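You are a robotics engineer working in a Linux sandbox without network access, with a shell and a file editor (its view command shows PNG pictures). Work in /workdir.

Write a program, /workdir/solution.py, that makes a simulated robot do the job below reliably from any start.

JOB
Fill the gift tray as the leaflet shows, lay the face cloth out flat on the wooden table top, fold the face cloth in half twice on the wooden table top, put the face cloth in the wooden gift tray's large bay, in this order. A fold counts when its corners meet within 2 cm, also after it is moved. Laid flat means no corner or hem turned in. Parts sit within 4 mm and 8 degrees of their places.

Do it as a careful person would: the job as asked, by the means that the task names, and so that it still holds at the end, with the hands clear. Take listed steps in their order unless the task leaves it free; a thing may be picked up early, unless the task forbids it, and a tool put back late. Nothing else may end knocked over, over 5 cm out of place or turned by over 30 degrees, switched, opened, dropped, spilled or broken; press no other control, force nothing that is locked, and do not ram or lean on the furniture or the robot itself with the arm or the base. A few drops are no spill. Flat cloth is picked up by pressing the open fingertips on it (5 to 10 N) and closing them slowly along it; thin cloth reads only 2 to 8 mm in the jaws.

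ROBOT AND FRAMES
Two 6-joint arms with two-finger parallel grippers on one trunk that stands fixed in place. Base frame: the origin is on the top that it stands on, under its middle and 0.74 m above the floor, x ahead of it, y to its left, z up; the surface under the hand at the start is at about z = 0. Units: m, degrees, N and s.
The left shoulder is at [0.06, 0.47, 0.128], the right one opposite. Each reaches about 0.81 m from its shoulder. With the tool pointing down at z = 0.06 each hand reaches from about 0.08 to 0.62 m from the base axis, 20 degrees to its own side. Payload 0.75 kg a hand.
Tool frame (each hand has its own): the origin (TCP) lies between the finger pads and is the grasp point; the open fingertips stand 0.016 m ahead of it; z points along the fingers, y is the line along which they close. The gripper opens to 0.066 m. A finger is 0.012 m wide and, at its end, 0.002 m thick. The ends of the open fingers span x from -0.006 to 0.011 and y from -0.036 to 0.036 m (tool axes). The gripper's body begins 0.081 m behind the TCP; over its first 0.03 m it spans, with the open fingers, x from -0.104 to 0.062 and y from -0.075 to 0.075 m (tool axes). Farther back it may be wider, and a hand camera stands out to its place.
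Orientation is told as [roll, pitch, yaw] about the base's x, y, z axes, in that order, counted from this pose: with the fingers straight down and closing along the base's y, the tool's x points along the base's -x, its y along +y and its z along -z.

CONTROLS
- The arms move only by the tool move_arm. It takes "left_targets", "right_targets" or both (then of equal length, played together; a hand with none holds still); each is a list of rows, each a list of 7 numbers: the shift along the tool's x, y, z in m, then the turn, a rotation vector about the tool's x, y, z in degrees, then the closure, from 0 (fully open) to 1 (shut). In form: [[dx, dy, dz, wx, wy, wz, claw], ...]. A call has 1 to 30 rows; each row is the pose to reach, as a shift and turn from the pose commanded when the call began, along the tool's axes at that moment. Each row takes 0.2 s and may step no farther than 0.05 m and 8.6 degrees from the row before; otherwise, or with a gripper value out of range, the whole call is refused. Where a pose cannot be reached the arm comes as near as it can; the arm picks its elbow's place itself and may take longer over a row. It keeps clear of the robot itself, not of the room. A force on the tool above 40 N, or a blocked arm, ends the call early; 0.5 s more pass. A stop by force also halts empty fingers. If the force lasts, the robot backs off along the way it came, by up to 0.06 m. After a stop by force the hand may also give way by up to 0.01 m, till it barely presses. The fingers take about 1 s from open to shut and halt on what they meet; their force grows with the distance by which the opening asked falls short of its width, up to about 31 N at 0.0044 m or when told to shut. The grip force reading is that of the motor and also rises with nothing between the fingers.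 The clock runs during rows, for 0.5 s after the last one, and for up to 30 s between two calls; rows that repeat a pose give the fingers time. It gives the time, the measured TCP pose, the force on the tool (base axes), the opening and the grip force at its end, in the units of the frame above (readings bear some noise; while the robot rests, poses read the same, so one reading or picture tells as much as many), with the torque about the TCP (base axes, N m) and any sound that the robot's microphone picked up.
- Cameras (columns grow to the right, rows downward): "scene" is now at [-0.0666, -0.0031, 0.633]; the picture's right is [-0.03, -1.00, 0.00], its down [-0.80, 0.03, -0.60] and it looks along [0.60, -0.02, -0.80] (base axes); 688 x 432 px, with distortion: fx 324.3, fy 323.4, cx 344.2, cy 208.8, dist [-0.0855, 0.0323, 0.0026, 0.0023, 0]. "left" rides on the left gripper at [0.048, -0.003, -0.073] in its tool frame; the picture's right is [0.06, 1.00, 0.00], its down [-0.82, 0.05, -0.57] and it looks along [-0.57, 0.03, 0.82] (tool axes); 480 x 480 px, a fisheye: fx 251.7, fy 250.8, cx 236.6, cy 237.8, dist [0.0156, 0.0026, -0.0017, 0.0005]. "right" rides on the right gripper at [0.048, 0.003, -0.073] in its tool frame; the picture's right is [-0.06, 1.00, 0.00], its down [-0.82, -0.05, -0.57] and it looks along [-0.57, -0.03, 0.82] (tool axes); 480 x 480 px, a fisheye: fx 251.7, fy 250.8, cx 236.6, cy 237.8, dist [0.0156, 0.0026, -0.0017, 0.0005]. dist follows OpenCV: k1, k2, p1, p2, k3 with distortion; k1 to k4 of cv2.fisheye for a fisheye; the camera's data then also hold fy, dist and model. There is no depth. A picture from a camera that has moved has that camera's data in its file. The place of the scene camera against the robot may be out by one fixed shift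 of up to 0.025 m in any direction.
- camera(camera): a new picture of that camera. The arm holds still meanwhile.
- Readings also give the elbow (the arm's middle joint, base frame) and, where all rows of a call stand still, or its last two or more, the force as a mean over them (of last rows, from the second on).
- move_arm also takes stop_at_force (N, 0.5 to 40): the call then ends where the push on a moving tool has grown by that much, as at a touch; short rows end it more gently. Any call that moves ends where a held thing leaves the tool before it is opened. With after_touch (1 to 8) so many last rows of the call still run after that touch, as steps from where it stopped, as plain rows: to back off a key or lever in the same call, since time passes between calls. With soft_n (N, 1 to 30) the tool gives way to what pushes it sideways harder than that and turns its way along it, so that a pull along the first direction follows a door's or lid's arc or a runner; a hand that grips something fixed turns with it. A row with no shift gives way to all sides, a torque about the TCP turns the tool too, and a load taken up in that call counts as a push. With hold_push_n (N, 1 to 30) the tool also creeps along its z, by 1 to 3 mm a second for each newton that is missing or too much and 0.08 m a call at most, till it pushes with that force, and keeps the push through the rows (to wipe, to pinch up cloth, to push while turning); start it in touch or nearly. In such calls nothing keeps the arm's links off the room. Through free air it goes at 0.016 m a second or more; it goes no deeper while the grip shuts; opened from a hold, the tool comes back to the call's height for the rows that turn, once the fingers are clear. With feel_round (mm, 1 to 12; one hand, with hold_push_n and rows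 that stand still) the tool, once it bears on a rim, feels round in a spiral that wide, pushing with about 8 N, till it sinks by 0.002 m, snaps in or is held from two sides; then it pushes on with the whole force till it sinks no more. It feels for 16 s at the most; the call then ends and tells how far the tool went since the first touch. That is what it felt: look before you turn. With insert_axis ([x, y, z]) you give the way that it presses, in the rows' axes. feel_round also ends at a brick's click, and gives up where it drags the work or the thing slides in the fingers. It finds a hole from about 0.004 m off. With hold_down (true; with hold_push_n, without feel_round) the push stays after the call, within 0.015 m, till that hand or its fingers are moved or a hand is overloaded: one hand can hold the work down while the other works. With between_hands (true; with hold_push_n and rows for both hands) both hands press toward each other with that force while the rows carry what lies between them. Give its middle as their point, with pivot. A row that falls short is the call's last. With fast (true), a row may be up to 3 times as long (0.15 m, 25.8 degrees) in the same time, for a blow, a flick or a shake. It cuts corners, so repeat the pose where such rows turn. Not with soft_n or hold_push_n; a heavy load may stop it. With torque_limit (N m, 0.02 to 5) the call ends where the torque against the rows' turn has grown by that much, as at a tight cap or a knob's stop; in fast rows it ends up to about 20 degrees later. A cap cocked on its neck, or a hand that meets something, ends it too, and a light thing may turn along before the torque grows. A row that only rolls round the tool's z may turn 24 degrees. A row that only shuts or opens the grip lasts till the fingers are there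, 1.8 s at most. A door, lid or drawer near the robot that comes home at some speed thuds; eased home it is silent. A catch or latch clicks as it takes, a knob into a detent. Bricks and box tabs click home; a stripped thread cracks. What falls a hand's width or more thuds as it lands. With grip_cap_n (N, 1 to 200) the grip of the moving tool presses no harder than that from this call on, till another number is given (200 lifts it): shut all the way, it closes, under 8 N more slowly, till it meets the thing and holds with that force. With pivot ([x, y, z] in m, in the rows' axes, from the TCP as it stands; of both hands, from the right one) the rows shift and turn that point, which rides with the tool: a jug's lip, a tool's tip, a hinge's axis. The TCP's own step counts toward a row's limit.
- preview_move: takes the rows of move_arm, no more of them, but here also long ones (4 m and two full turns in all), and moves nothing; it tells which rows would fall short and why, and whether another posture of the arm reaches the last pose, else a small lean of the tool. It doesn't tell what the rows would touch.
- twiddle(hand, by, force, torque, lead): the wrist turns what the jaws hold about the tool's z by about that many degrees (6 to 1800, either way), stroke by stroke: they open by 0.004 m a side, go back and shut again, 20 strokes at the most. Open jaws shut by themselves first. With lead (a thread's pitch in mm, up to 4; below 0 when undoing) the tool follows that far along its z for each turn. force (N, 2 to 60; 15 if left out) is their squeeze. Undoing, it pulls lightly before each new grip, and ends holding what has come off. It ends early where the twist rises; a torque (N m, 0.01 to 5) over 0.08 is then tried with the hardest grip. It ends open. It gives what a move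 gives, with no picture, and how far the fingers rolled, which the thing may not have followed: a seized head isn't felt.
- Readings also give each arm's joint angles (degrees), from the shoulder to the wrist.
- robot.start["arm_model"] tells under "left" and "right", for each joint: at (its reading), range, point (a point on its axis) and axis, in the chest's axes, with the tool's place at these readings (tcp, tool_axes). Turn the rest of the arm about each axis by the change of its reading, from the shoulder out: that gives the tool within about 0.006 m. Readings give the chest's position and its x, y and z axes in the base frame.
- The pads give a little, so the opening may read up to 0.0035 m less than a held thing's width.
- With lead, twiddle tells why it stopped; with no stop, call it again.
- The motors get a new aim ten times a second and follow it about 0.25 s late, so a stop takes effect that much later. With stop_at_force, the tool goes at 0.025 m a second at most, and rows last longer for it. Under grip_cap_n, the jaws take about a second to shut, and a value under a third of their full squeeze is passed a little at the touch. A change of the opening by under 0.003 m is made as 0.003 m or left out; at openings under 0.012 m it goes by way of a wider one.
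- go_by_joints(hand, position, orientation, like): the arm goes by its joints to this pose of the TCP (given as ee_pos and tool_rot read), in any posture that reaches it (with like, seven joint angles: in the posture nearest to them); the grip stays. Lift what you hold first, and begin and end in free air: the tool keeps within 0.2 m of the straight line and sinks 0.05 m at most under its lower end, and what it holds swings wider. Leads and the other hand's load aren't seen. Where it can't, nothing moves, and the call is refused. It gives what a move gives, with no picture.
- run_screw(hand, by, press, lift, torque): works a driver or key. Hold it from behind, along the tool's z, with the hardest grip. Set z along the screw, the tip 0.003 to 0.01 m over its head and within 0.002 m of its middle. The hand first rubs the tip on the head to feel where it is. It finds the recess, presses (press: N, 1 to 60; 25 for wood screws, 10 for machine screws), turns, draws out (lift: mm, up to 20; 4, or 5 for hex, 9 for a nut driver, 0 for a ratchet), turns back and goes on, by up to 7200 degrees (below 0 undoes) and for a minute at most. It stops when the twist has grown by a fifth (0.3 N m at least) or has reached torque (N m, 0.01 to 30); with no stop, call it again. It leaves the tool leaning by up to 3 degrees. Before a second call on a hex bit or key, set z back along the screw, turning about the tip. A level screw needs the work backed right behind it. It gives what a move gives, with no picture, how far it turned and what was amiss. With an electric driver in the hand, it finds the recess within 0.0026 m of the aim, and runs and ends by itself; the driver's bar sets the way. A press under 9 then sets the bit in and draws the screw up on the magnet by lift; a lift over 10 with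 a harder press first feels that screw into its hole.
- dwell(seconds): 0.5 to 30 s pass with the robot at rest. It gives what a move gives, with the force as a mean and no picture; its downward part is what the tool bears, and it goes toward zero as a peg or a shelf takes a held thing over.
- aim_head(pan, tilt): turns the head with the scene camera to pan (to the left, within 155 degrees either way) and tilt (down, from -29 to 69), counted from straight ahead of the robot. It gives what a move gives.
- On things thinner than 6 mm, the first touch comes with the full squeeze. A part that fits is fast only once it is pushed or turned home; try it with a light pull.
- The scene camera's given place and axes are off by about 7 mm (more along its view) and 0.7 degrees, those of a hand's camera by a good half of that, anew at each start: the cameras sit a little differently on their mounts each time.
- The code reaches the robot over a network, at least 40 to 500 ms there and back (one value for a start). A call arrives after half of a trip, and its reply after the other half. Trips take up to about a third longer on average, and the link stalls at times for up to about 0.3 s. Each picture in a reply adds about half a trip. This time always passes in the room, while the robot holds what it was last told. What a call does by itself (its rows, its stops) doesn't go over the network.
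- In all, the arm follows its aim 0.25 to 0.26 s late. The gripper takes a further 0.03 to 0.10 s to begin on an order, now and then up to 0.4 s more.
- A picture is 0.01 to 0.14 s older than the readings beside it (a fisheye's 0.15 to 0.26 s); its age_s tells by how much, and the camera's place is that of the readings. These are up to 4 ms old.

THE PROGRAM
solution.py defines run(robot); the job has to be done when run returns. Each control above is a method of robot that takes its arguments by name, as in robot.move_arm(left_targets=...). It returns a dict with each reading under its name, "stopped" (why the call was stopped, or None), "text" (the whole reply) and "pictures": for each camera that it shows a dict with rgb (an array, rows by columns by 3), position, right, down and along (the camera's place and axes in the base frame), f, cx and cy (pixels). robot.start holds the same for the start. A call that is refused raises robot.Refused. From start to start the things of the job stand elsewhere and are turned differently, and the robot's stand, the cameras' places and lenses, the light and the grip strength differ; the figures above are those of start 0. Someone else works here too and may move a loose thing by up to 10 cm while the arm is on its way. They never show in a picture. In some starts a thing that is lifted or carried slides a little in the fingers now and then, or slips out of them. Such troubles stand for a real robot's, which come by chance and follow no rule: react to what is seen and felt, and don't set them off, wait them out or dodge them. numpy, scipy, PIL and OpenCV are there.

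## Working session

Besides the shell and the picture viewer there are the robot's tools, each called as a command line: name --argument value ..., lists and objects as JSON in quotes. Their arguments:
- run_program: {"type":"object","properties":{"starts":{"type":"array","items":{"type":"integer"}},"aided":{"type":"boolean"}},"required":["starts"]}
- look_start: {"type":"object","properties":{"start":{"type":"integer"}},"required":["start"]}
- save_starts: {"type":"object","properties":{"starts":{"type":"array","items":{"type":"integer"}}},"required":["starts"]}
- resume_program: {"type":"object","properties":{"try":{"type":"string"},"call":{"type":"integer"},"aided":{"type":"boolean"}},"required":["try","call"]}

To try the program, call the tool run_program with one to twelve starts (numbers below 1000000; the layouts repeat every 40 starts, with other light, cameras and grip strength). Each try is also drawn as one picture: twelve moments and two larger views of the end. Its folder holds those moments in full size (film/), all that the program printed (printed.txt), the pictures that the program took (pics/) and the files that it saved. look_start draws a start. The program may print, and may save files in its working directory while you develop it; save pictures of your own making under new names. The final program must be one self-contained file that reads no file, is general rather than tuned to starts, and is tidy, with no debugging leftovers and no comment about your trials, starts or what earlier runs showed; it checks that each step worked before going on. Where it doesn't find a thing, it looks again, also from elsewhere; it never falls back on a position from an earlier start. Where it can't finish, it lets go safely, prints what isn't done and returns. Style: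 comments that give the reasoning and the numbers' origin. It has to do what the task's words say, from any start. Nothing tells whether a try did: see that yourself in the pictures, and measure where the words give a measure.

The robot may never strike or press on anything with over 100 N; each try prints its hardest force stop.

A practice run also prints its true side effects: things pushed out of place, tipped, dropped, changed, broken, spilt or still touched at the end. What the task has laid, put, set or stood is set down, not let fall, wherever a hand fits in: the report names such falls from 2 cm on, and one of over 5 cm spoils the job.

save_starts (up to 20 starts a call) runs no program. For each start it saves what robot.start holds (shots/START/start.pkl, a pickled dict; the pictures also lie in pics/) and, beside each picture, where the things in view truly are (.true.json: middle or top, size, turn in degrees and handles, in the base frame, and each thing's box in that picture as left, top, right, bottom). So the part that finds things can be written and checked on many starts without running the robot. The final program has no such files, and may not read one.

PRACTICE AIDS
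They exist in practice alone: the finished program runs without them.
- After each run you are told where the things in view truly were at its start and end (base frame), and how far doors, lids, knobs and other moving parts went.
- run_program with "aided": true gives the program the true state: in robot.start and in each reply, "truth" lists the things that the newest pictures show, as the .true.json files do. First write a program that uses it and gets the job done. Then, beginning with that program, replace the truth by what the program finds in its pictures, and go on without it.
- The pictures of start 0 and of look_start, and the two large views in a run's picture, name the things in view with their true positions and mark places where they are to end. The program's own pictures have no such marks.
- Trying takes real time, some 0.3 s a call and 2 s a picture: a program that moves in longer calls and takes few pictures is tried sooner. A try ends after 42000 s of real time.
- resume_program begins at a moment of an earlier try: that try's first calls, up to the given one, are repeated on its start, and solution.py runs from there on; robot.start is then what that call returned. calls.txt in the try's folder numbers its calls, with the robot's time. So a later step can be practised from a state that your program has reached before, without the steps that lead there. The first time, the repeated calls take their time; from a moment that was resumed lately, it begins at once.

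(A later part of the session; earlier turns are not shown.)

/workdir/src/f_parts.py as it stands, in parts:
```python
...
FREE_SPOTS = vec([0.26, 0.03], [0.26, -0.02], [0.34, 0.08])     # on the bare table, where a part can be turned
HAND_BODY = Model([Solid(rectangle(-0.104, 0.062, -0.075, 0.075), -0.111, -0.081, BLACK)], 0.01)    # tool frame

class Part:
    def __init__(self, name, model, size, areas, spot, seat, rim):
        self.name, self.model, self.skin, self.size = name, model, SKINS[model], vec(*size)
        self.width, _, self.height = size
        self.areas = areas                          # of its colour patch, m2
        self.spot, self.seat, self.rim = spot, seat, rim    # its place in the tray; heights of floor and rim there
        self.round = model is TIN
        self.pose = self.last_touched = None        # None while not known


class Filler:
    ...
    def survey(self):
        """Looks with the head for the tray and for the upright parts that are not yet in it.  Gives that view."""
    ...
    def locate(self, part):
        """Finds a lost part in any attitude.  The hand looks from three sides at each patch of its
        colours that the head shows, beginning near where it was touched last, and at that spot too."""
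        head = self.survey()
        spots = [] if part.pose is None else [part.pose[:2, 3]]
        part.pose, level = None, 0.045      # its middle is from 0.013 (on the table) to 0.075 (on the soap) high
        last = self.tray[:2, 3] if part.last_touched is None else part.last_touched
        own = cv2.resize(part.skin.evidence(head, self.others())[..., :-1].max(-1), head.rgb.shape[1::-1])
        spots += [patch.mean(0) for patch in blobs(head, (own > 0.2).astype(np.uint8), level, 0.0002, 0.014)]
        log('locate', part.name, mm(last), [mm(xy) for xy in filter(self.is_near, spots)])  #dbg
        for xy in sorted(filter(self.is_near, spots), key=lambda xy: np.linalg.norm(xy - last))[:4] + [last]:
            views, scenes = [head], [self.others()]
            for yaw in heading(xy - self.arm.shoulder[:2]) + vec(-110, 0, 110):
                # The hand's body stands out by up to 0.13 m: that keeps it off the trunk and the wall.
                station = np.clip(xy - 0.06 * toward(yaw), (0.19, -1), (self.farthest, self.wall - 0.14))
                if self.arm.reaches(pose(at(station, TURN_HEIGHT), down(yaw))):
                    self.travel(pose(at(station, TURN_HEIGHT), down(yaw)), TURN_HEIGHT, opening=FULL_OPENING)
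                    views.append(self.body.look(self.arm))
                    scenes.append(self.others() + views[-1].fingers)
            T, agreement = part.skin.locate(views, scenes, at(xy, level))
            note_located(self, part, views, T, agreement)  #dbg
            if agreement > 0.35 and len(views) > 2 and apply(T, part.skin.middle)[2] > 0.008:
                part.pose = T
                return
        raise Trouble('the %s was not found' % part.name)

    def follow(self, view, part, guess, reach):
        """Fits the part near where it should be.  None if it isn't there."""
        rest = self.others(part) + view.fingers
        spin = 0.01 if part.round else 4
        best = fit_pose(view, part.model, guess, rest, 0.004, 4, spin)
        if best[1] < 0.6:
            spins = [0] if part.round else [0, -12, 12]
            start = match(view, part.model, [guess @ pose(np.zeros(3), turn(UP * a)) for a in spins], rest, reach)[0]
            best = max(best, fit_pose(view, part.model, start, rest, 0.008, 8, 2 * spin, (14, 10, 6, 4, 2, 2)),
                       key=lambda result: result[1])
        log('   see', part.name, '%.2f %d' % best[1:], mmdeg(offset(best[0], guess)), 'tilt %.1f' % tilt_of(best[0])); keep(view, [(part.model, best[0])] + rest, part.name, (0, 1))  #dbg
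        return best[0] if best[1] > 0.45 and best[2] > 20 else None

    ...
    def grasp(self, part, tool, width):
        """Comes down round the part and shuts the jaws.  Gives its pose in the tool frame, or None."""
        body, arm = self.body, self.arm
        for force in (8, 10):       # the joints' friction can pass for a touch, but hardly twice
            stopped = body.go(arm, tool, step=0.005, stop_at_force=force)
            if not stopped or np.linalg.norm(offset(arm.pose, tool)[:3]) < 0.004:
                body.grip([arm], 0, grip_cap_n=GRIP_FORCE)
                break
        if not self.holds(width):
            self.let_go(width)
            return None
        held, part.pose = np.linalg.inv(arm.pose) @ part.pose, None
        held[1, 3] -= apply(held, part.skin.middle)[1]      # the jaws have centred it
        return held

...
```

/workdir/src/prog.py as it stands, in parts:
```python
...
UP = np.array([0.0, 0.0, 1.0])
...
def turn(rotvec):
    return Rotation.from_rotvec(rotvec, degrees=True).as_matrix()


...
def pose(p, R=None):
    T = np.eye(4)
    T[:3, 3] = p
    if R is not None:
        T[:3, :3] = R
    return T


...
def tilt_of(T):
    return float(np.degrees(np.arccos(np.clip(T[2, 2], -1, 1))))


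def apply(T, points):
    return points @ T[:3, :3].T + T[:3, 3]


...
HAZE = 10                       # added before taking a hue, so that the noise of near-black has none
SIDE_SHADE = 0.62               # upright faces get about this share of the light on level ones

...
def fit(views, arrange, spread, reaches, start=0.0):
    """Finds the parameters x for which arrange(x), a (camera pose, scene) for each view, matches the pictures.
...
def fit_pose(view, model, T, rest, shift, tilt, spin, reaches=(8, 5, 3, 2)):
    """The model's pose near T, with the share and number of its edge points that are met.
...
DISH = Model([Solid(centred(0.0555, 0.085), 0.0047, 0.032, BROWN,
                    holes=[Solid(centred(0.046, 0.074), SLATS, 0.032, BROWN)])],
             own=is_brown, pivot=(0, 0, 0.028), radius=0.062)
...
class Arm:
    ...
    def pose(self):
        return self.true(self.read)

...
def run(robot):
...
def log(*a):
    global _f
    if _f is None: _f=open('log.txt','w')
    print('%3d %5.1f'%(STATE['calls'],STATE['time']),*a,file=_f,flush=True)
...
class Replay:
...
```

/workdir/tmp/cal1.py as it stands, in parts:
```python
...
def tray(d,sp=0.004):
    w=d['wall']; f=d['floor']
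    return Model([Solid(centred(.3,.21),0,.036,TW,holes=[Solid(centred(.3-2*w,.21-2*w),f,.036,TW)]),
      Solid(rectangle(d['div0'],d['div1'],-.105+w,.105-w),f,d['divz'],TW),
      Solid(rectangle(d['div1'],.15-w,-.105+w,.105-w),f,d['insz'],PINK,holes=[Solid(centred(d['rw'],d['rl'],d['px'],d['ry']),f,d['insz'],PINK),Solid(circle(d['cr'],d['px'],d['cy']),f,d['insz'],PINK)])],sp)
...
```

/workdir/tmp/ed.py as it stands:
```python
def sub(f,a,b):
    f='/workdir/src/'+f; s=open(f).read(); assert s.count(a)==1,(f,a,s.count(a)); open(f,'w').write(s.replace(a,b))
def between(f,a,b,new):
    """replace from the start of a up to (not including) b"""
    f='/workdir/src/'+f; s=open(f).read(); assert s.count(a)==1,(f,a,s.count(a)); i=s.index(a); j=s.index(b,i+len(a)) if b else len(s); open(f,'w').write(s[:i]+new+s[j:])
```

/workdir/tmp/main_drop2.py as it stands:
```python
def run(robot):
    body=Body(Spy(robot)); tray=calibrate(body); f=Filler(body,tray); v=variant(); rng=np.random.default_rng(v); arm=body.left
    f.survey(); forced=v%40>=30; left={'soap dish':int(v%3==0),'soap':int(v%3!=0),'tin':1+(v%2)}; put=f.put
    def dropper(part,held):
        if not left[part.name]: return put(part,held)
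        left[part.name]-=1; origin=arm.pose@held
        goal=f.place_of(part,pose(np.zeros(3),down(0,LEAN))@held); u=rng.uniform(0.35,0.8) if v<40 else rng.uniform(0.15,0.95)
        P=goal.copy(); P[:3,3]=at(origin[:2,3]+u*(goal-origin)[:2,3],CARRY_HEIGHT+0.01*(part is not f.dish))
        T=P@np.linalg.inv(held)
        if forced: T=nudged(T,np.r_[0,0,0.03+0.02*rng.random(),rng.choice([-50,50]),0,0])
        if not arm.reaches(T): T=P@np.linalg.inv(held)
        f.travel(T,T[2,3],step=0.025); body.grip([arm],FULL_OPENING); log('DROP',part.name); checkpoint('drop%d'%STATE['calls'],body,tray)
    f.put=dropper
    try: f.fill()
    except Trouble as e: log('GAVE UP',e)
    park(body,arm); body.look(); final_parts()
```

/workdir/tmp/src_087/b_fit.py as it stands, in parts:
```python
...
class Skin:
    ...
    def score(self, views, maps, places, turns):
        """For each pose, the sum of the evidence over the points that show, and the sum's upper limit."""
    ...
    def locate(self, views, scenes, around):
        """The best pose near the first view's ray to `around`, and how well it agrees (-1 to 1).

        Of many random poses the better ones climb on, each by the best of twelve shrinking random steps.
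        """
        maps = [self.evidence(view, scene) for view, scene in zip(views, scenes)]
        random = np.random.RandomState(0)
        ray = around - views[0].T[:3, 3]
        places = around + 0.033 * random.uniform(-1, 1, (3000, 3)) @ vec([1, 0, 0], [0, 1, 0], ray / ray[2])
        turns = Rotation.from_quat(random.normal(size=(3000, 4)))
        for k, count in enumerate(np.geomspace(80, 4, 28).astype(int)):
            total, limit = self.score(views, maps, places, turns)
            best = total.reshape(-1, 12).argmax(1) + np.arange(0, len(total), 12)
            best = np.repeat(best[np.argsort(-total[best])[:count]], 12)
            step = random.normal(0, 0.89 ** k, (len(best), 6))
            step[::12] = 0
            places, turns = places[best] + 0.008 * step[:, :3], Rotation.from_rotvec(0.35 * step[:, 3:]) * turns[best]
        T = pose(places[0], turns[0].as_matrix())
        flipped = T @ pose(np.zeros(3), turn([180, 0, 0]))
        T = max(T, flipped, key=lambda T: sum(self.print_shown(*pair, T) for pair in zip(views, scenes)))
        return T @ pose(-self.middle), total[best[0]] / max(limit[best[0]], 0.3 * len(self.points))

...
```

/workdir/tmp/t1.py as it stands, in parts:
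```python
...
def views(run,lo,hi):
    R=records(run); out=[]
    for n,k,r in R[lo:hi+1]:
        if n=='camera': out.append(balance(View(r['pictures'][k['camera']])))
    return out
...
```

```bash
cd /workdir; cat src/a_geom.py src/dbgtools.py; sed -n 140,180p runs/089_start66/log.txt | cut -c1-200; ls runs/089_start66 | head -30
```

```text
import contextlib
import itertools

import cv2
import numpy as np
from scipy.optimize import least_squares
from scipy.spatial.transform import Rotation

# ----------------------------------------------------------------------------
# Geometry.  Poses are 4 x 4 matrices in the base frame; angles are degrees.
# ----------------------------------------------------------------------------
FINGERS_DOWN = np.diag([-1.0, 1.0, -1.0])     # tool axes at roll = pitch = yaw = 0
UP = np.array([0.0, 0.0, 1.0])


def vec(*values):
    return np.array(values, float)


def unit(v):
    v = np.asarray(v, float)
    return v / np.maximum(np.linalg.norm(v, axis=-1, keepdims=True), 1e-12)


def at(xy, z):
    return vec(xy[0], xy[1], z)


def heading(v):
    return float(np.degrees(np.arctan2(v[1], v[0])))


def toward(angle):
    return vec(np.cos(np.radians(angle)), np.sin(np.radians(angle)))


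def wrap(angle, period=360.0):
    return (angle + period / 2) % period - period / 2


def turn(rotvec):
    return Rotation.from_rotvec(rotvec, degrees=True).as_matrix()


def rotvec_of(R):
    return Rotation.from_matrix(R).as_rotvec(degrees=True)


def pose(p, R=None):
    T = np.eye(4)
    T[:3, 3] = p
    if R is not None:
        T[:3, :3] = R
    return T


def flat_pose(xy, z, yaw):
    return pose(at(xy, z), turn(UP * yaw))


def yaw_of(T):
    return heading(T[:2, 0])


def tilt_of(T):
    return float(np.degrees(np.arccos(np.clip(T[2, 2], -1, 1))))


def apply(T, points):
    return points @ T[:3, :3].T + T[:3, 3]


def nudged(T, d):
    """T shifted by d[:3] and turned about its own origin by d[3:], both in base axes."""
    return pose(T[:3, 3] + d[:3], turn(d[3:6]) @ T[:3, :3])


def offset(T, T0):
    """The d for which nudged(T0, d) is T."""
    return np.r_[T[:3, 3] - T0[:3, 3], rotvec_of(T[:3, :3] @ T0[:3, :3].T)]


def tool_axes(rpy):
    return Rotation.from_euler('xyz', rpy, degrees=True).as_matrix() @ FINGERS_DOWN


def down(yaw, lean=0.0, lean_heading=0.0):
    """Tool axes with the fingers down, their tips swung by `lean` toward a heading."""
    return turn(lean * at(toward(lean_heading - 90), 0)) @ tool_axes([0, 0, yaw])


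# ----------------------------------------------------------------------------
# Pictures
# ----------------------------------------------------------------------------
def tints(rgb):
    """Redness and blueness (logs of the ratios to green, blind to shade) and the light."""
    rgb = rgb + 4
    return np.log(rgb[..., 0] / rgb[..., 1]), np.log(rgb[..., 2] / rgb[..., 1]), rgb.max(-1)


class View:
    """One picture with its lens and the pose of its camera."""

    def __init__(self, picture):
        self.rgb = np.asarray(picture['rgb'], np.float32)
        axes = np.column_stack([picture['right'], picture['down'], picture['along']])
        self.told = pose(picture['position'], Rotation.from_matrix(axes).as_matrix())
        self.T = self.told.copy()
        self.focal = vec(picture['f'], picture.get('fy', picture['f']))
        self.centre = vec(picture['cx'], picture['cy'])
        self.K = np.array([[self.focal[0], 0, self.centre[0]],
                           [0, self.focal[1], self.centre[1]], [0, 0, 1]])
        self.fisheye = 'fish' in str(picture.get('model'))
        self.dist = vec(*picture.get('dist', [0] * 5))
        self.fingers = []       # those of the hand that carries the camera, as part of a scene

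    def project(self, points, T=None):
        """Pixels of base-frame points (far outside the picture if behind the lens)."""
        T = self.T if T is None else T
        c = (points - T[:3, 3]) @ T[:3, :3]
        xy, z = c[..., :2], c[..., 2:]
        if self.fisheye:
            r = np.maximum(np.linalg.norm(xy, axis=-1, keepdims=True), 1e-9)
            a = np.minimum(np.arctan2(r, z), 1.5)
            m = xy / r * a * np.polyval([*self.dist[3::-1], 1], a * a)
        else:
            k1, k2, p1, p2, k3 = self.dist
            xy = np.clip(xy / np.maximum(z, 1e-6), -1.6, 1.6)
            x, y = xy[..., :1], xy[..., 1:]
            r2 = x * x + y * y
            m = xy * np.polyval([k3, k2, k1, 1], r2) + np.concatenate(
                [2 * p1 * x * y + p2 * (r2 + 2 * x * x), p1 * (r2 + 2 * y * y) + 2 * p2 * x * y], -1)
        return m * self.focal + self.centre

    def rays(self, pixels):
        """Unit directions of pixels in the base frame."""
        pixels = np.asarray(pixels, float).reshape(-1, 1, 2)
        undistort = cv2.fisheye.undistortPoints if self.fisheye else cv2.undistortPoints
        m = undistort(pixels, self.K, self.dist)[:, 0] if len(pixels) else pixels[:, 0]
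        return unit(np.column_stack([m, np.ones(len(m))])) @ self.T[:3, :3].T

    def on_level(self, pixels, z):
        """Where the pixels' rays meet the level plane at height z."""
        d, c = self.rays(pixels), self.T[:3, 3]
        return c + d * ((z - c[2]) / np.minimum(d[:, 2:], -1e-3))

    def shows(self, pixels, margin=4):
        h, w = self.rgb.shape[:2]
        u, v = pixels[..., 0], pixels[..., 1]
        inside = (u > margin) & (v > margin) & (u < w - 1 - margin) & (v < h - 1 - margin)
        if self.fisheye:        # the lens's image circle ends 1.07 rad off its axis
            inside &= np.linalg.norm((pixels - self.centre) / self.focal, axis=-1) < 1.05
        return inside

    def sample(self, pixels, image=None):
        image = self.rgb if image is None else image
        pixels = pixels.astype(np.float32)
        return cv2.remap(image, pixels[..., 0], pixels[..., 1], cv2.INTER_LINEAR,
                         borderMode=cv2.BORDER_REPLICATE)

    def mask(self, test):
        return test(*tints(cv2.GaussianBlur(self.rgb, (0, 0), 0.8))).astype(np.uint8)
"""Development only: logging and overlays."""
import time, pickle
_f=None; _t0=time.time(); KEPT=[]; STATE={'calls':0,'time':0,'truth':{}}
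def log(*a):
    global _f
    if _f is None: _f=open('log.txt','w')
    print('%3d %5.1f'%(STATE['calls'],STATE['time']),*a,file=_f,flush=True)
def mm(v): return '['+' '.join('%.1f'%(1000*x) for x in v)+']'
def mmdeg(d): return mm(d[:3])+'('+' '.join('%.1f'%x for x in d[3:])+')'
def keep(view,scene,tag,fitted=(0,),marks=()):
    im=np.clip(view.rgb,0,255).astype(np.uint8)[:,:,::-1].copy(); k=2
    im=cv2.resize(im,None,fx=k,fy=k,interpolation=cv2.INTER_CUBIC)
    pt=lambda a:tuple(int(round(((q+.5)*k-.5)*16)) for q in a)
    for w in (fitted if scene else ()):
        P,n,f,wt=find_edges(view,[scene[w]]+scene[:w]+scene[w+1:],2); u=view.project(apply(scene[w][1],P))
        for a,b in zip(u,f):
            g=np.linalg.norm(a-b); cv2.circle(im,pt(a),20,(0,0,255) if np.isnan(g) else (0,255,0) if g<1 else (0,255,255),-1,cv2.LINE_AA,4)
    for i,P in enumerate(marks):
        for a in view.project(np.atleast_2d(P)): cv2.circle(im,pt(a),36,[(0,255,0),(0,0,255),(255,255,0),(0,255,255)][i%4],-1,cv2.LINE_AA,4)
    if view.fisheye: im=cv2.rotate(im,cv2.ROTATE_180)
    KEPT.append(tag); cv2.imwrite('k%03d_%s.jpg'%(STATE['calls'],tag.replace(' ','')),im,[1,88])
class Spy:
    def __init__(s,robot):
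        s._r=robot; s.start=robot.start; s.Refused=robot.Refused; s._see(robot.start)
        s._f=None if isinstance(robot,Replay) else open('rec.pkl','wb'); s._rec('start',{},robot.start)
    def _rec(s,n,k,r):
        if s._f: pickle.dump((n,k,dict(r)),s._f); s._f.flush()
    def _see(s,r):
        STATE['time']=r.get('time',STATE['time']); STATE['reply']=r
        for t in r.get('truth') or []: STATE['truth'][t['name']]=t
    def __getattr__(s,n):
        f=getattr(s._r,n)
        def g(**k):
            r=f(**k); STATE['calls']+=1; s._see(r); s._rec(n,k,r); return r
        return g
def checkpoint(name,*objs):
    body=objs[0]; r=body.robot; body.robot=None; pickle.dump((STATE['calls'],objs),open('cp_%s.pkl'%name,'wb')); body.robot=r; log('CHECKPOINT',name)
def restore(robot,path):
    n,objs=pickle.load(open('/workdir/runs/'+path,'rb')); objs[0].robot=Spy(robot); STATE['calls']=n; return objs
def truth(name):
    return STATE['truth'].get(name)
def records(run):
    import glob
    f=open(sorted(glob.glob('/workdir/runs/%s/rec.pkl'%(run if run.endswith('/') else run+'*')))[-1],'rb'); out=[]
    while True:
        try: out.append(pickle.load(f))
        except EOFError: return out
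class Replay:
    Refused=KeyError
    def __init__(s,run,skip=0): s.r=records(run); s.i=skip; s.start=s.r[skip][2]
    def __getattr__(s,n):
        def g(**k):
            s.i+=1; m,_,r=s.r[s.i]; assert m==n,(s.i,m,n); return r
        return g
def keep_outline(view,o,tag,z=0.003,marks=()):
    """the picture rectified to the table, seen from above (x up, y left)"""
    m=o.middle; n=260; k=0.001
    g=np.stack(np.meshgrid(np.arange(-n,n),np.arange(-n,n)),-1); P=np.dstack([m[0]-g[...,1]*k,m[1]-g[...,0]*k,np.full(g.shape[:2],z)])
    im=np.clip(view.sample(view.project(P)),0,255).astype(np.uint8)[:,:,::-1].copy()
    pt=lambda p:(int(round(n-(p[1]-m[1])/k)),int(round(n-(p[0]-m[0])/k)))
    for p,c in zip(o.points[::2],o.clear[::2]): cv2.circle(im,pt(p),0,(0,255,0) if c else (0,0,255),-1)
    for c in o.corners: cv2.line(im,pt(c.xy),pt(c.inside(.02)),(0,255,255),1); cv2.putText(im,'%.0f/%.1f'%(c.angle,c.rough*1000),pt(c.inside(.03)),0,.4,(255,255,255),1)
    for i,p in enumerate(marks): cv2.circle(im,pt(p),2,[(0,255,0),(0,0,255),(255,255,0),(0,255,255)][i%4],-1)
    cv2.imwrite('k%03d_%s.jpg'%(STATE['calls'],tag.replace(' ','')),im,[1,90])
def true_corners():
    t=truth('face cloth'); return None if t is None else np.array(t['own_corners'])
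def note_cloth(tag,view,o):
    C=true_corners(); keep_outline(view,o,tag,marks=[] if C is None else C)
    if C is not None:
        near=[(int(np.linalg.norm(C[:,:2]-c.xy,axis=1).argmin()),c) for c in o.corners]
        log('  see',tag,'area %.4f'%o.area,' '.join('c%d%s'%(i,mm(c.xy-C[i,:2])) for i,c in near),'| true',(C*1000).round().astype(int).tolist(),truth('face cloth').get('lies_open'))
def note_head(body,tag):
    v=body.look()
    try: note_cloth(tag,v,Outline(v))
    except Trouble: pass
def rel(tag):
    C=true_corners()
    if C is None: return
    D=max(np.linalg.norm(a[:2]-b[:2]) for a in C for b in C); t=truth('face cloth')
    log('REL',tag,((C-C[3])*1000).round().astype(int)[:3].tolist(),mm(C[3]),'max %.0f'%(D*1000),'top',t['top_z'],t.get('lies_open'))
def variant():
    import os
    return int(os.getcwd().split('start')[-1].split('/')[0]) if 'start' in os.getcwd() else 0
def final_parts():
    t=truth('wooden gift tray')
    if t is None: return
    T=flat_pose(t['centre'],0,t['yaw']); o=''
    for n,s in (('slatted soap dish',OBLONG_POCKET),('blossom bath soap',OBLONG_POCKET),('hand balm tin',ROUND_POCKET)):
        p=truth(n); d=apply(np.linalg.inv(T),np.array(p['centre']))-at(s,0); o+=' %s %s y%.0f t%.0f'%(n.split()[-1],mm(d).replace('.0',''),wrap(p['yaw']-t['yaw'],180),p['tilt'])
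    log('PARTS',o)
NAMES={'soap dish':'slatted soap dish','soap':'blossom bath soap','tin':'hand balm tin'}
def frame_off(f):
    t=truth('wooden gift tray'); return at(f.tray[:2,3]-t['centre'][:2],0)
def note_located(f,part,views,T,agreement):
    t=truth(NAMES[part.name]); c=apply(T,UP*part.height/2); ims=[]
    log('LOCATED',part.name,'%.2f'%agreement,len(views),mm(c),'tilt %.0f'%tilt_of(T),'' if t is None else '/%d err %s'%(t['tilt'],mm(c-t['centre']-frame_off(f))))
    for v in views:
        cc=v.project(c); h=0.07*v.focal[0]/np.linalg.norm(c-v.T[:3,3]); sg=-1 if v.fisheye else 1
        im=np.clip(v.sample(cc+sg*np.stack(np.meshgrid(*[np.linspace(-h,h,200)]*2),-1)),0,255).astype(np.uint8)[:,:,::-1].copy()
        P=apply(T,part.skin.points+part.skin.middle); vis=np.sum((part.skin.normals@T[:3,:3].T)*(P-v.T[:3,3]),1)<0
        for p,top in zip(v.project(P[vis]),part.skin.normals[vis,2]>0.9):
            q=((p-cc)*sg/h+1)*99.5; cv2.circle(im,(int(round(q[0])),int(round(q[1]))),0,[(255,0,0),(0,255,255)][int(top)],-1)
        ims.append(im)
    cv2.imwrite('k%03d_loc.jpg'%STATE['calls'],np.hstack(ims),[1,92])
def note_part(f,part,tag):
    if truth('wooden gift tray') is None: return
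    f.body.look(); t=truth(NAMES[part.name])
    log('   part',tag,'middle in tool',mm(apply(np.linalg.inv(f.arm.pose),t['centre']+frame_off(f))-FINGERTIP),'tilt',t['tilt'],t.get('foot_top_z'))
147 179.2    l 1 aim [425.8 563.3 62.0] err [0.5 0.9 0.0](0.3 -0.1 -0.0) w 0.0574 
148 180.0    l 1 aim [425.8 563.3 62.0] err [-0.1 -1.0 -0.8](-0.1 0.1 -0.7) w 0.0574 
149 180.9    l 1 aim [425.8 563.3 62.0] err [-0.8 0.8 -0.8](0.2 0.2 0.5) w 0.0574 
150 181.7    l 1 aim [425.8 563.3 62.0] err [-0.1 -0.3 -0.6](-0.0 0.0 -0.1) w 0.0574 
152 182.8    see tin 0.77 80 [0.5 0.0 -0.1](-0.4 -0.3 0.0) tilt 0.6
153 184.8    l 5 aim [426.1 563.5 37.9] err [1.2 -1.0 1.0](0.2 -0.1 -0.3) w 0.0574 
156 191.3    l 5 aim [425.9 563.4 87.5] err [-1.7 0.0 -4.4](-0.1 0.6 0.1) w 0.0570 
156 191.3 RESULT tin None
157 193.1    l 6 aim [310.0 600.0 240.0] err [-2.6 1.8 1.7](0.1 -0.7 -0.2) w 0.0570 
158 193.9    l rejoin aim [310.0 600.0 240.0] err [-0.6 -0.9 4.6](0.3 -0.3 -0.0) w 0.0570 
159 193.9    seek tray 0.70 [0.6 -0.0 -0.6](0.1 0.2 0.0)
159 193.9 wall 0.690
159 193.9 find tin 0.78 [506.6 601.8 3.2]
159 193.9 locate tin [425.3 563.5] ['[506.6 601.8]']
160 198.4    l 17 aim [506.6 549.8 125.0] err [2.7 -2.8 3.5](-0.1 -0.4 0.1) w 0.0659 
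163 203.9    l 19 aim [449.0 549.8 125.0] err [2.9 0.8 1.7](0.2 -0.4 -0.5) w 0.0659 
166 209.4    l 19 aim [506.6 549.8 125.0] err [-0.8 -1.5 2.4](-0.1 0.0 0.4) w 0.0659 
168 210.4     print 0.051 facing 0.95 clear 1.00
168 210.4     print 0.015 facing 0.97 clear 1.00
168 210.4     print 0.267 facing 0.77 clear 0.00
168 210.4 LOCATED tin 0.92 4 [551.6 658.8 111.7] tilt 128 /0 err [41.8 56.3 94.7]
168 210.4 plan turn tin cost 2.76+0.03 tilt 128 tool tilt 53 w 0.046 end lean -2 [ 0.26 -0.02]
169 220.4    l 30 aim [539.2 631.0 125.0] err [-2.1 -1.5 -0.6](-0.0 0.3 0.2) w 0.0621 
170 224.5    l 18 aim [547.3 651.3 167.8] err [-0.4 -2.7 -4.1](-0.4 0.5 -0.0) w 0.0621 
171 225.3    l 1 aim [547.3 651.3 167.8] err [1.1 -1.7 0.3](-0.1 -0.3 -0.0) w 0.0621 
172 226.1    l 1 aim [547.3 651.3 167.8] err [-0.5 1.2 0.1](-0.2 0.1 -0.1) w 0.0621 
173 229.4    l 11 aim [547.3 651.3 115.5] err [0.4 0.4 5.2](-0.2 -0.8 0.2) w 0.0621 
176 235.9    l 5 aim [547.1 651.5 169.4] err [-0.9 0.1 -6.6](-0.2 0.9 0.1) w 0.0571 
177 239.2    l 14 aim [554.4 663.0 125.0] err [5.9 -21.2 4.2](-0.2 0.1 0.1) w 0.0571 
177 239.2 TROUBLE an arm is held up
179 241.1    l rejoin aim [560.3 641.8 139.2] err [-1.4 -0.5 -5.1](-0.2 0.4 -1.7) w 0.0571 
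180 245.1    l 17 aim [310.0 600.0 240.0] err [-6.7 12.0 4.6](0.9 -0.3 0.3) w 0.0571 
181 245.9    l rejoin aim [310.0 600.0 240.0] err [-2.2 1.9 -0.3](0.5 -0.3 0.4) w 0.0571 
182 245.9    seek tray 0.70 [-0.0 0.0 -0.0](-0.0 -0.0 0.0)
182 245.9 wall 0.690
182 245.9 find tin 0.79 [506.3 601.7 3.4]
182 245.9 locate tin [560.7 644.7] ['[506.3 601.7]']
183 250.4    l 17 aim [506.6 549.8 125.0] err [-1.7 1.8 -1.9](0.2 -0.2 0.3) w 0.0659 
186 255.9    l 19 aim [448.7 549.8 125.0] err [2.7 1.8 -0.8](0.1 -0.1 0.1) w 0.0659 
189 261.5    l 19 aim [506.6 549.8 125.0] err [-0.3 0.1 1.8](-0.0 -0.1 0.2) w 0.0659 
191 262.5     print 0.043 facing 0.83 clear 1.00
calls.txt
cp_drop56.pkl
film
film.png
k008_mount.jpg
k025_mount.jpg
k035_cal0.jpg
k035_cal1.jpg
k035_cal2.jpg
k035_cal3.jpg
k035_cal4.jpg
k035_cal5.jpg
k035_cal6.jpg
k035_cal7.jpg
k035_cal8.jpg
k041_soapdish.jpg
k052_soapdish.jpg
k068_loc.jpg
k071_soapdish.jpg
k080_soapdish.jpg
k085_soapdish.jpg
k093_soapdish.jpg
k098_soapdish.jpg
k104_soapdish.jpg
k107_soapdish.jpg
k112_soapdish.jpg
k115_soap.jpg
k126_soap.jpg
k131_soap.jpg
k135_soap.jpg
```

```bash
cd /workdir; python3 - <<'E'
import cv2,numpy as np,glob
ims=[cv2.imread(sorted(glob.glob('runs/%s/k*_loc.jpg'%r))[i]) for r,i in (('089_start75',0),('089_start78',0),('089_start72',0),('089_start63',1))]
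cv2.imwrite('tmp/m.png',cv2.resize(np.vstack(ims),None,fx=1.5,fy=1.5))
E
grep -h "print\|see soap dish\|find\|RESULT" runs/089_start75/log.txt | sed -n 1,30p | cut -c1-130;  grep -h "print\|see soap dish\|find\|RESULT" runs/089_start78/log.txt | sed -n 1,30p | cut -c1-130
```

```text
 38  65.5 find soap dish 0.65 [489.5 539.9 2.8]
 38  65.5 find soap 0.91 [495.4 453.6 -2.5]
 38  65.5 find tin 0.72 [482.3 385.3 -0.4]
 41  71.1    see soap dish 0.76 184 [-3.9 -4.3 5.4](-0.4 0.2 0.2) tilt 0.3
 48  79.2    see soap dish 0.75 192 [0.3 0.0 -0.2](0.1 -0.1 -0.0) tilt 0.2
 52  88.8 RESULT soap dish None
 55  93.0 find soap dish 0.45 [401.8 611.2 1.5]
 55  93.0 find soap 0.91 [496.1 454.1 -3.3]
 55  93.0 find tin 0.70 [482.0 385.4 0.3]
 64 114.3     print 0.332 facing 0.98 clear 1.00
 64 114.3     print 0.154 facing 0.62 clear 1.00
 64 114.3     print 0.153 facing 0.60 clear 1.00
 67 127.7    see soap dish 0.45 90 [-0.3 4.4 -0.8](16.3 -1.2 -1.0) tilt 1.4
 67 127.7 find soap dish 0.43 [407.3 618.4 -4.6]
 67 127.7 RESULT soap dish None
 70 132.1 find soap dish 0.46 [401.8 611.4 1.5]
 70 132.1 find soap 0.92 [495.0 453.3 -2.2]
 70 132.1 find tin 0.71 [482.1 385.5 -0.2]
 79 153.8     print 0.372 facing 0.98 clear 1.00
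 79 153.8     print 0.125 facing 0.69 clear 1.00
 79 153.8     print 0.194 facing 0.69 clear 1.00
 82 167.0    see soap dish 0.45 90 [-0.5 4.3 -0.2](16.3 -3.0 -0.9) tilt 0.7
 82 167.0 find soap dish 0.46 [406.9 618.4 -4.4]
 85 171.5    see soap dish 0.39 94 [1.2 -0.9 -1.1](0.2 -2.2 0.1) tilt 3.8
 85 171.5 find soap dish 0.39 [408.2 617.5 -5.5]
 85 171.5 RESULT soap dish None
 88 175.9 find soap dish 0.45 [401.2 610.7 2.2]
 88 175.9 find soap 0.92 [495.4 453.4 -2.5]
 88 175.9 find tin 0.75 [481.3 384.5 0.4]
 97 197.3     print 0.354 facing 0.98 clear 1.00
 38  50.8 find soap dish 0.64 [476.7 540.7 5.3]
 38  50.8 find soap 0.93 [482.3 455.1 1.2]
 38  50.8 find tin 0.72 [471.9 382.4 3.1]
 41  55.5    see soap dish 0.76 182 [-1.6 -1.7 3.7](0.3 -0.5 0.2) tilt 0.4
 47  59.8    see soap dish 0.78 200 [0.1 0.1 -0.3](0.2 -0.2 0.0) tilt 0.1
 51  67.4 RESULT soap dish None
 54  70.7 find soap dish 0.70 [337.4 502.8 3.6]
 54  70.7 find soap 0.92 [482.0 454.7 1.5]
 54  70.7 find tin 0.73 [471.3 381.7 4.1]
 63  89.0     print 0.155 facing 0.96 clear 1.00
 63  89.0     print 0.326 facing 0.76 clear 1.00
 63  89.0     print 0.246 facing 0.67 clear 1.00
 66  98.9    see soap dish 0.45 96 [2.6 4.9 -3.6](3.9 1.7 0.2) tilt 5.5
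 72 103.6    see soap dish 0.36 82 [-4.0 -5.1 0.2](5.1 -1.7 0.6) tilt 1.9
 72 103.6 find soap dish 0.35 [342.1 510.4 -0.6]
 72 103.6 RESULT soap dish None
 75 108.3 find soap dish 0.70 [337.1 502.3 4.1]
 75 108.3 find soap 0.94 [484.7 457.0 -1.3]
 75 108.3 find tin 0.72 [472.2 382.9 2.7]
 84 126.3     print 0.276 facing 0.78 clear 1.00
 84 126.3     print 0.329 facing 0.92 clear 1.00
 84 126.3     print 0.287 facing 0.76 clear 1.00
 87 135.8    see soap dish 0.38 88 [-0.4 0.9 -5.3](-1.9 6.4 1.2) tilt 5.1
 87 135.8 find soap dish 0.36 [341.9 508.3 -3.9]
 87 135.8 RESULT soap dish None
 90 140.0 find soap dish 0.70 [337.5 502.9 3.3]
 90 140.0 find soap 0.92 [483.4 455.8 0.1]
 90 140.0 find tin 0.76 [471.6 381.7 4.2]
 99 157.8     print 0.254 facing 0.78 clear 1.00
 99 157.8     print 0.346 facing 0.91 clear 1.00
```

View /workdir/tmp/m.png

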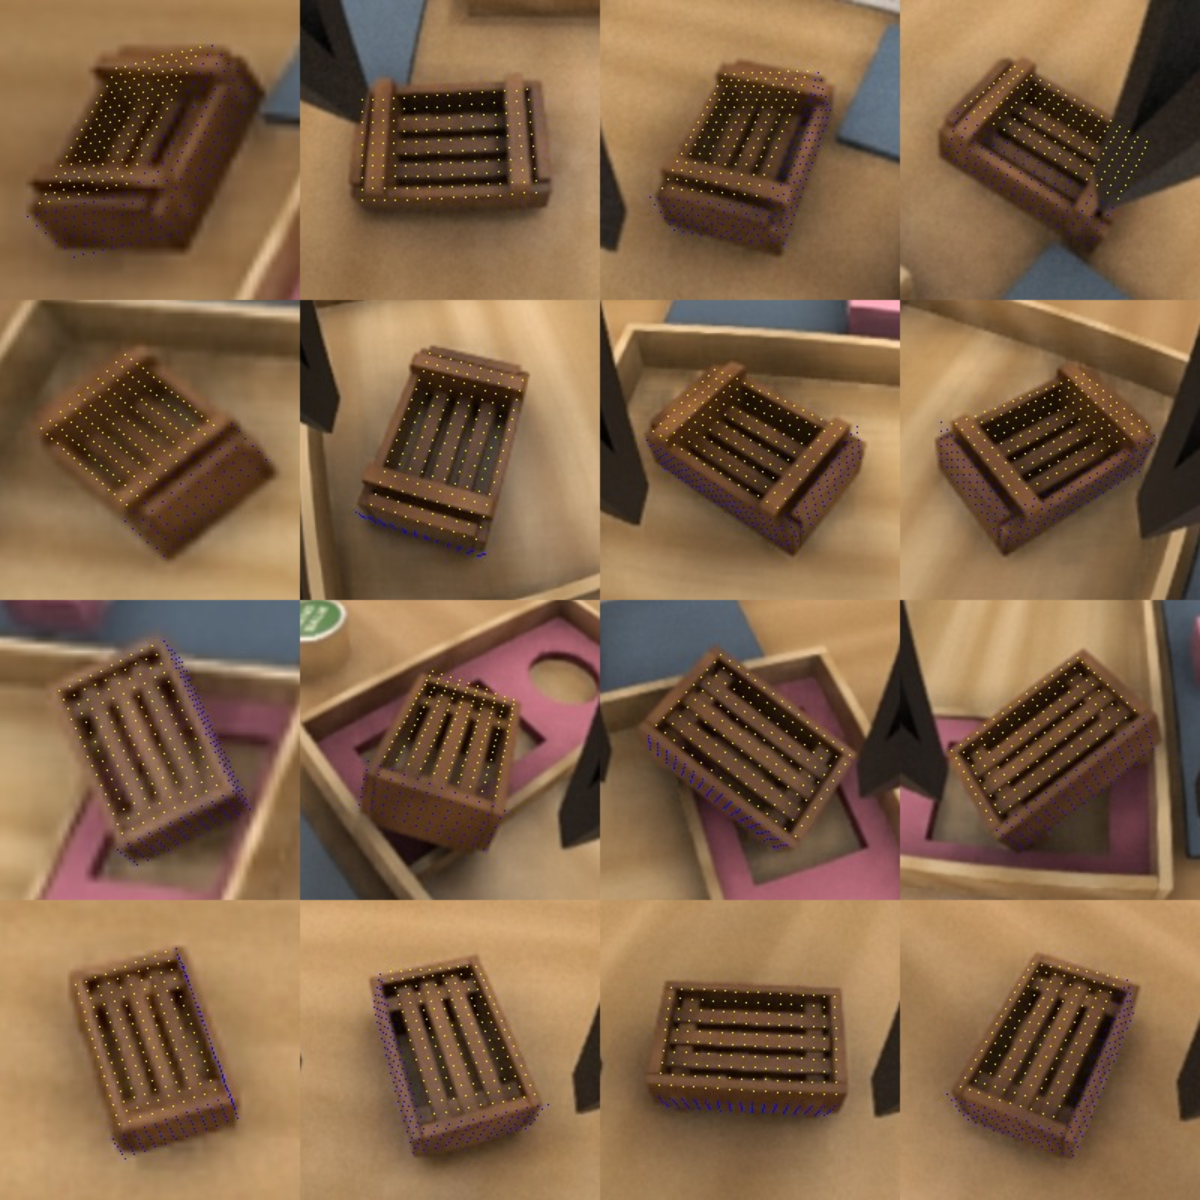

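```bash
cd /workdir/tmp; cat ed.py; cat ../build.py; python3 - <<'E'
from ed import *
sub('f_parts.py',"""        self.pose = self.last_touched = None        # None while not known
""","""        self.pose = self.last_touched = None        # None while not known
        self.upright = True                         # it can be trusted to be so till it has been in the jaws
""")
sub('f_parts.py',"""        head = self.survey()
        spots = [] if part.pose is None else [part.pose[:2, 3]]
        part.pose, level = None, 0.045      # its middle is from 0.013 (on the table) to 0.075 (on the soap) high
        last = self.tray[:2, 3] if part.last_touched is None else part.last_touched
""","""        head = self.survey()
        spots = [] if part.pose is None else [part.pose[:2, 3]]
        last = self.tray[:2, 3] if part.last_touched is None else part.last_touched
        if spots and part.upright and np.linalg.norm(spots[0] - last) > 0.025:
            return      # someone has merely moved it
        part.pose, level = None, np.mean(MIDDLE_HEIGHTS)
""")
sub('f_parts.py',"""            if agreement > 0.35 and len(views) > 2 and apply(T, part.skin.middle)[2] > 0.008:
                part.pose = T
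                return
""","""            if agreement > 0.35 and len(views) > 2:
                # The dish shows its slats from below too, but then under half of its edges fit.
                if part is self.dish and tilt_of(T) < 45:
                    shares = [fit_pose(view, DISH, T, scene, 0.006, 10, 6, (14, 10, 6, 4, 2, 2))[1]
                              for view, scene in zip(views[1:], scenes[1:])]
                    log('DISHFIT', np.round(shares, 2))  #dbg
                    if max(shares) < 0.0:
                        T = T @ pose(UP * part.height, turn([180, 0, 0]))
                part.pose, part.upright = T, tilt_of(T) < 20
                return
""")
sub('f_parts.py',"""        held, part.pose = np.linalg.inv(arm.pose) @ part.pose, None
""","""        held, part.pose, part.upright = np.linalg.inv(arm.pose) @ part.pose, None, False
""")
sub('b_fit.py',"""SIDE_SHADE = 0.62 ""","""MIDDLE_HEIGHTS = 0.008, 0.082   # of a fallen part, on the bare table or on top of the soap, with 5 mm of margin
SIDE_SHADE = 0.62 """)
E
cd ..; python3 build.py dev tmp/main_drop2.py; cat > tmp/rp.py <<'E'
import sys,os; sys.path.insert(0,'/workdir/src')
import prog
r=sys.argv[1]; d='/workdir/tmp/rp_'+r; os.makedirs(d,exist_ok=True); os.chdir(d)
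try: prog.run(prog.Replay(r+'/'))
except Exception as e: print('ended',repr(e)[:100])
E
for r in 089_start63 089_start66 089_start72; do (timeout 280 python3 tmp/rp.py $r >/dev/null; echo $r; grep "DISHFIT\|LOCATED soap dish" tmp/rp_$r/log.txt) ; done &
for r in 089_start75 089_start78; do (timeout 100 python3 tmp/rp.py $r >/dev/null; echo $r; grep "DISHFIT\|LOCATED soap dish" tmp/rp_$r/log.txt) ; done; wait
```

```text
def sub(f,a,b):
    f='/workdir/src/'+f; s=open(f).read(); assert s.count(a)==1,(f,a,s.count(a)); open(f,'w').write(s.replace(a,b))
def between(f,a,b,new):
    """replace from the start of a up to (not including) b"""
    f='/workdir/src/'+f; s=open(f).read(); assert s.count(a)==1,(f,a,s.count(a)); i=s.index(a); j=s.index(b,i+len(a)) if b else len(s); open(f,'w').write(s[:i]+new+s[j:])
"""python3 build.py dev [main.py] | final : joins src/[a-z]_*.py into solution.py"""
import sys,glob,re
mode=sys.argv[1]; out=[]
files=sorted(glob.glob('/workdir/src/[a-z]_*.py'))
for f in files:
    lines=[l for l in open(f).read().split('\n') if not re.match(r'from [a-z]_\w+ import \*',l)]
    if mode=='final': lines=[l for l in lines if not l.rstrip().endswith('#dbg')]
    out.append('\n'.join(lines).strip('\n'))
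if mode=='dev':
    out.append(open('/workdir/src/dbgtools.py').read())
    open('/workdir/src/prog.py','w').write('\n\n\n'.join(out)+'\n')
    main=open(sys.argv[2]).read() if len(sys.argv)>2 else 'import prog\ndef run(robot):\n    prog.run(Spy(robot))\n'
    open('/workdir/solution.py','w').write("import sys; sys.path.insert(0,'/workdir/src'); sys.dont_write_bytecode=True\nfrom prog import *\n"+main)
else: open('/workdir/solution.py','w').write('\n\n\n'.join(out)+'\n')
089_start75
089_start63
089_start66
089_start78
089_start72
```

```bash
cd /workdir; cat > tmp/rp.py <<'E'
import sys,os; sys.path.insert(0,'/workdir/src'); sys.path.insert(0,'/workdir'); sys.dont_write_bytecode=True
import prog, solution
r=sys.argv[1]; d='/workdir/tmp/rp_'+r; os.makedirs(d,exist_ok=True); os.chdir(d)
try: solution.run(prog.Replay(r+'/'))
except Exception as e: print('ended',repr(e)[:100])
if os.path.exists('rec.pkl'): os.remove('rec.pkl')
E
for r in 089_start63 089_start66 089_start72; do (timeout 180 python3 tmp/rp.py $r |tail -1; echo $r; grep "DISHFIT\|LOCATED soap dish" tmp/rp_$r/log.txt) ; done &
for r in 089_start75 089_start78; do (timeout 100 python3 tmp/rp.py $r |tail -1; echo $r; grep "DISHFIT\|LOCATED soap dish" tmp/rp_$r/log.txt) ; done; wait; grep -l "LOCATED soap dish" runs/*/log.txt; cat tmp/cases.py
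```

```text
089_start63
 64 117.2 LOCATED soap dish 0.79 4 [403.0 417.9 39.0] tilt 30 /28 err [0.1 -0.2 2.0]
 64 117.2 DISHFIT [0.77 0.65 0.57]
 96 192.4 LOCATED soap dish 0.76 4 [261.9 31.0 19.7] tilt 14 /0 err [-2.0 1.1 3.7]
 96 192.4 DISHFIT [0.34 0.72 0.42]
ended AssertionError((165, 'camera', 'go_by_joints'))
089_start66
 68  93.5 LOCATED soap dish 0.80 4 [356.5 257.8 33.2] tilt 12 /0 err [0.7 -0.7 1.2]
 68  93.5 DISHFIT [0.5  0.46 0.71]
089_start75
 64 114.3 LOCATED soap dish 0.77 4 [407.5 618.2 11.7] tilt 17 /179 err [0.9 -1.7 -5.3]
 64 114.3 DISHFIT [0.52 0.48 0.44]
 79 153.8 LOCATED soap dish 0.75 4 [407.9 618.2 11.4] tilt 17 /179 err [1.3 -1.6 -5.6]
 79 153.8 DISHFIT [0.62 0.22 0.47]
 97 197.3 LOCATED soap dish 0.72 4 [407.7 618.2 11.0] tilt 16 /179 err [1.1 -1.6 -6.0]
 97 197.3 DISHFIT [0.58 0.45 0.44]
115 240.2 LOCATED soap dish 0.73 4 [408.1 617.9 11.1] tilt 16 /179 err [1.4 -1.9 -5.9]
115 240.2 DISHFIT [0.61 0.41 0.46]
130 278.9 LOCATED soap dish 0.72 4 [406.3 616.8 13.2] tilt 8 /179 err [-0.3 -3.0 -3.8]
130 278.9 DISHFIT [0.59 0.53 0.69]
145 318.2 LOCATED soap dish 0.78 4 [407.8 617.4 11.6] tilt 18 /179 err [1.2 -2.4 -5.4]
145 318.2 DISHFIT [0.52 0.26 0.53]
089_start72
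 60 100.8 LOCATED soap dish 0.77 4 [364.9 352.1 37.3] tilt 19 /18 err [-2.2 -1.2 3.3]
 60 100.8 DISHFIT [0.68 0.65 0.65]
089_start78
 63  89.0 LOCATED soap dish 0.65 4 [343.4 513.1 18.5] tilt 10 /180 err [0.7 2.3 -3.5]
 63  89.0 DISHFIT [0.53 0.31 0.4 ]
 84 126.3 LOCATED soap dish 0.59 4 [341.0 509.3 20.3] tilt 12 /180 err [-1.6 -1.5 -1.7]
 84 126.3 DISHFIT [0.54 0.38 0.48]
 99 157.8 LOCATED soap dish 0.62 4 [340.9 509.8 19.7] tilt 10 /180 err [-1.7 -1.0 -2.3]
 99 157.8 DISHFIT [0.45 0.45 0.47]
114 190.0 LOCATED soap dish 0.59 4 [341.0 509.5 20.4] tilt 10 /180 err [-1.7 -1.4 -1.6]
114 190.0 DISHFIT [0.46 0.4  0.47]
129 221.8 LOCATED soap dish 0.60 4 [340.2 509.4 20.6] tilt 10 /180 err [-2.5 -1.4 -1.4]
129 221.8 DISHFIT [0.5  0.45 0.47]
144 253.6 LOCATED soap dish 0.61 4 [340.8 509.8 19.3] tilt 11 /180 err [-1.8 -1.0 -2.7]
144 253.6 DISHFIT [0.56 0.38 0.49]
159 286.8 LOCATED soap dish 0.61 4 [340.8 509.3 19.6] tilt 10 /180 err [-1.9 -1.5 -2.4]
159 286.8 DISHFIT [0.49 0.47 0.47]
174 320.2 LOCATED soap dish 0.62 4 [341.2 509.4 19.3] tilt 11 /180 err [-1.5 -1.4 -2.7]
174 320.2 DISHFIT [0.47 0.4  0.48]
189 352.5 LOCATED soap dish 0.60 4 [341.2 509.5 19.9] tilt 11 /180 err [-1.5 -1.3 -2.1]
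189 352.5 DISHFIT [0.5  0.45 0.48]
runs/068_start33/log.txt
runs/068_start6/log.txt
runs/069_start30/log.txt
runs/069_start32/log.txt
runs/069_start33/log.txt
runs/069_start6/log.txt
runs/069_start9/log.txt
runs/070_start24/log.txt
runs/070_start5/log.txt
runs/070_start6/log.txt
runs/081_start32/log.txt
runs/088_start30/log.txt
runs/088_start54/log.txt
runs/088_start57/log.txt
runs/088_start6/log.txt
runs/088_start60/log.txt
runs/089_start63/log.txt
runs/089_start66/log.txt
runs/089_start72/log.txt
runs/089_start75/log.txt
runs/089_start78/log.txt
import sys,glob,pickle
sys.path.insert(0,'/workdir/src'); sys.dont_write_bytecode=True
from prog import *
def cases(pat='067'):
    out=[]
    for f in sorted(glob.glob('/workdir/runs/%s*/cases.pkl'%pat)):
        for c in pickle.load(open(f,'rb')):
            c['run']=f.split('/')[-2]; out.append(c)
    return out
def crop(view,P,r=0.06,n=160):
    c=view.project(np.array(P)); h=r*view.focal[0]/np.linalg.norm(np.array(P)-view.T[:3,3])
    g=c+np.stack(np.meshgrid(*[np.linspace(-h,h,n)]*2),-1)*(-1 if view.fisheye else 1)
    return np.clip(view.sample(g),0,255).astype(np.uint8)[:,:,::-1].copy()
if __name__=='__main__':
    C=cases(); rows=[]
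    for k,c in enumerate(C):
        t=c['truth']; print(k,c['run'],c['i'],len(c['views']),{a:b for a,b in t.items() if a in('centre','yaw','tilt')})
        ims=[crop(v,t['centre']) for v in c['views']]; ims+=[np.zeros_like(ims[0])]*(4-len(ims))
        cv2.putText(ims[0],'%d t%d'%(k,t['tilt']),(3,14),0,.5,(255,255,255),1); rows.append(np.hstack(ims))
    print(C[0]['truth'])
    if len(rows)%3: rows+=[np.zeros_like(rows[0])]*(3-len(rows)%3)
    n=len(rows)//3
    cv2.imwrite('/workdir/tmp/m.png',np.hstack([np.vstack(rows[i*n:(i+1)*n]) for i in range(3)]))
```

```bash
cd /workdir/tmp; python3 - <<'E'
from ed import *
between('f_parts.py',"""                # The dish shows its slats from below too""","""                part.pose, part.upright = T""","""                # The dish shows its slats from below too.  But then it can't be picked, as few of its edges fit.
                if part is self.dish and part.upright and all(
                        fit_pose(view, DISH, T, scene, 0.006, 10, 6, WIDE_SEARCH)[1] < 0.63
                        for view, scene in zip(views[1:], scenes[1:])):
                    T = T @ pose(UP * part.height, turn([180, 0, 0]))
""")
sub('f_parts.py',"2 * spin, (14, 10, 6, 4, 2, 2)),","2 * spin, WIDE_SEARCH),")
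sub('f_parts.py',"""HAND_BODY = ""","""WIDE_SEARCH = 14, 10, 6, 4, 2, 2    # pixels within which edges are sought, round by round, after a rough guess
HAND_BODY = """)
sub('b_fit.py',"""            total, limit = self.score(views, maps, places, turns)
""","""            places[:, 2] = np.clip(places[:, 2], *MIDDLE_HEIGHTS)       # the leaflet's pictures are higher up
            total, limit = self.score(views, maps, places, turns)
""")
E
cd ..; sed -n '/def locate(self, part)/,/def follow/p' src/f_parts.py; python3 build.py dev tmp/main_drop2.py
```

```text
    def locate(self, part):
        """Finds a lost part in any attitude.  The hand looks from three sides at each patch of its
        colours that the head shows, beginning near where it was touched last, and at that spot too."""
        head = self.survey()
        spots = [] if part.pose is None else [part.pose[:2, 3]]
        last = self.tray[:2, 3] if part.last_touched is None else part.last_touched
        if spots and part.upright and np.linalg.norm(spots[0] - last) > 0.025:
            return      # someone has merely moved it
        part.pose, level = None, np.mean(MIDDLE_HEIGHTS)
        own = cv2.resize(part.skin.evidence(head, self.others())[..., :-1].max(-1), head.rgb.shape[1::-1])
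        spots += [patch.mean(0) for patch in blobs(head, (own > 0.2).astype(np.uint8), level, 0.0002, 0.014)]
        log('locate', part.name, mm(last), [mm(xy) for xy in filter(self.is_near, spots)])  #dbg
        for xy in sorted(filter(self.is_near, spots), key=lambda xy: np.linalg.norm(xy - last))[:4] + [last]:
            views, scenes = [head], [self.others()]
            for yaw in heading(xy - self.arm.shoulder[:2]) + vec(-110, 0, 110):
                # The hand's body stands out by up to 0.13 m: that keeps it off the trunk and the wall.
                station = np.clip(xy - 0.06 * toward(yaw), (0.19, -1), (self.farthest, self.wall - 0.14))
                if self.arm.reaches(pose(at(station, TURN_HEIGHT), down(yaw))):
                    self.travel(pose(at(station, TURN_HEIGHT), down(yaw)), TURN_HEIGHT, opening=FULL_OPENING)
                    views.append(self.body.look(self.arm))
                    scenes.append(self.others() + views[-1].fingers)
            T, agreement = part.skin.locate(views, scenes, at(xy, level))
            note_located(self, part, views, T, agreement)  #dbg
            if agreement > 0.35 and len(views) > 2:
                # The dish shows its slats from below too.  But then it can't be picked, as few of its edges fit.
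                if part is self.dish and part.upright and all(
                        fit_pose(view, DISH, T, scene, 0.006, 10, 6, WIDE_SEARCH)[1] < 0.63
                        for view, scene in zip(views[1:], scenes[1:])):
                    T = T @ pose(UP * part.height, turn([180, 0, 0]))
                part.pose, part.upright = T, tilt_of(T) < 20
                return
        raise Trouble('the %s was not found' % part.name)

    def follow(self, view, part, guess, reach):
```

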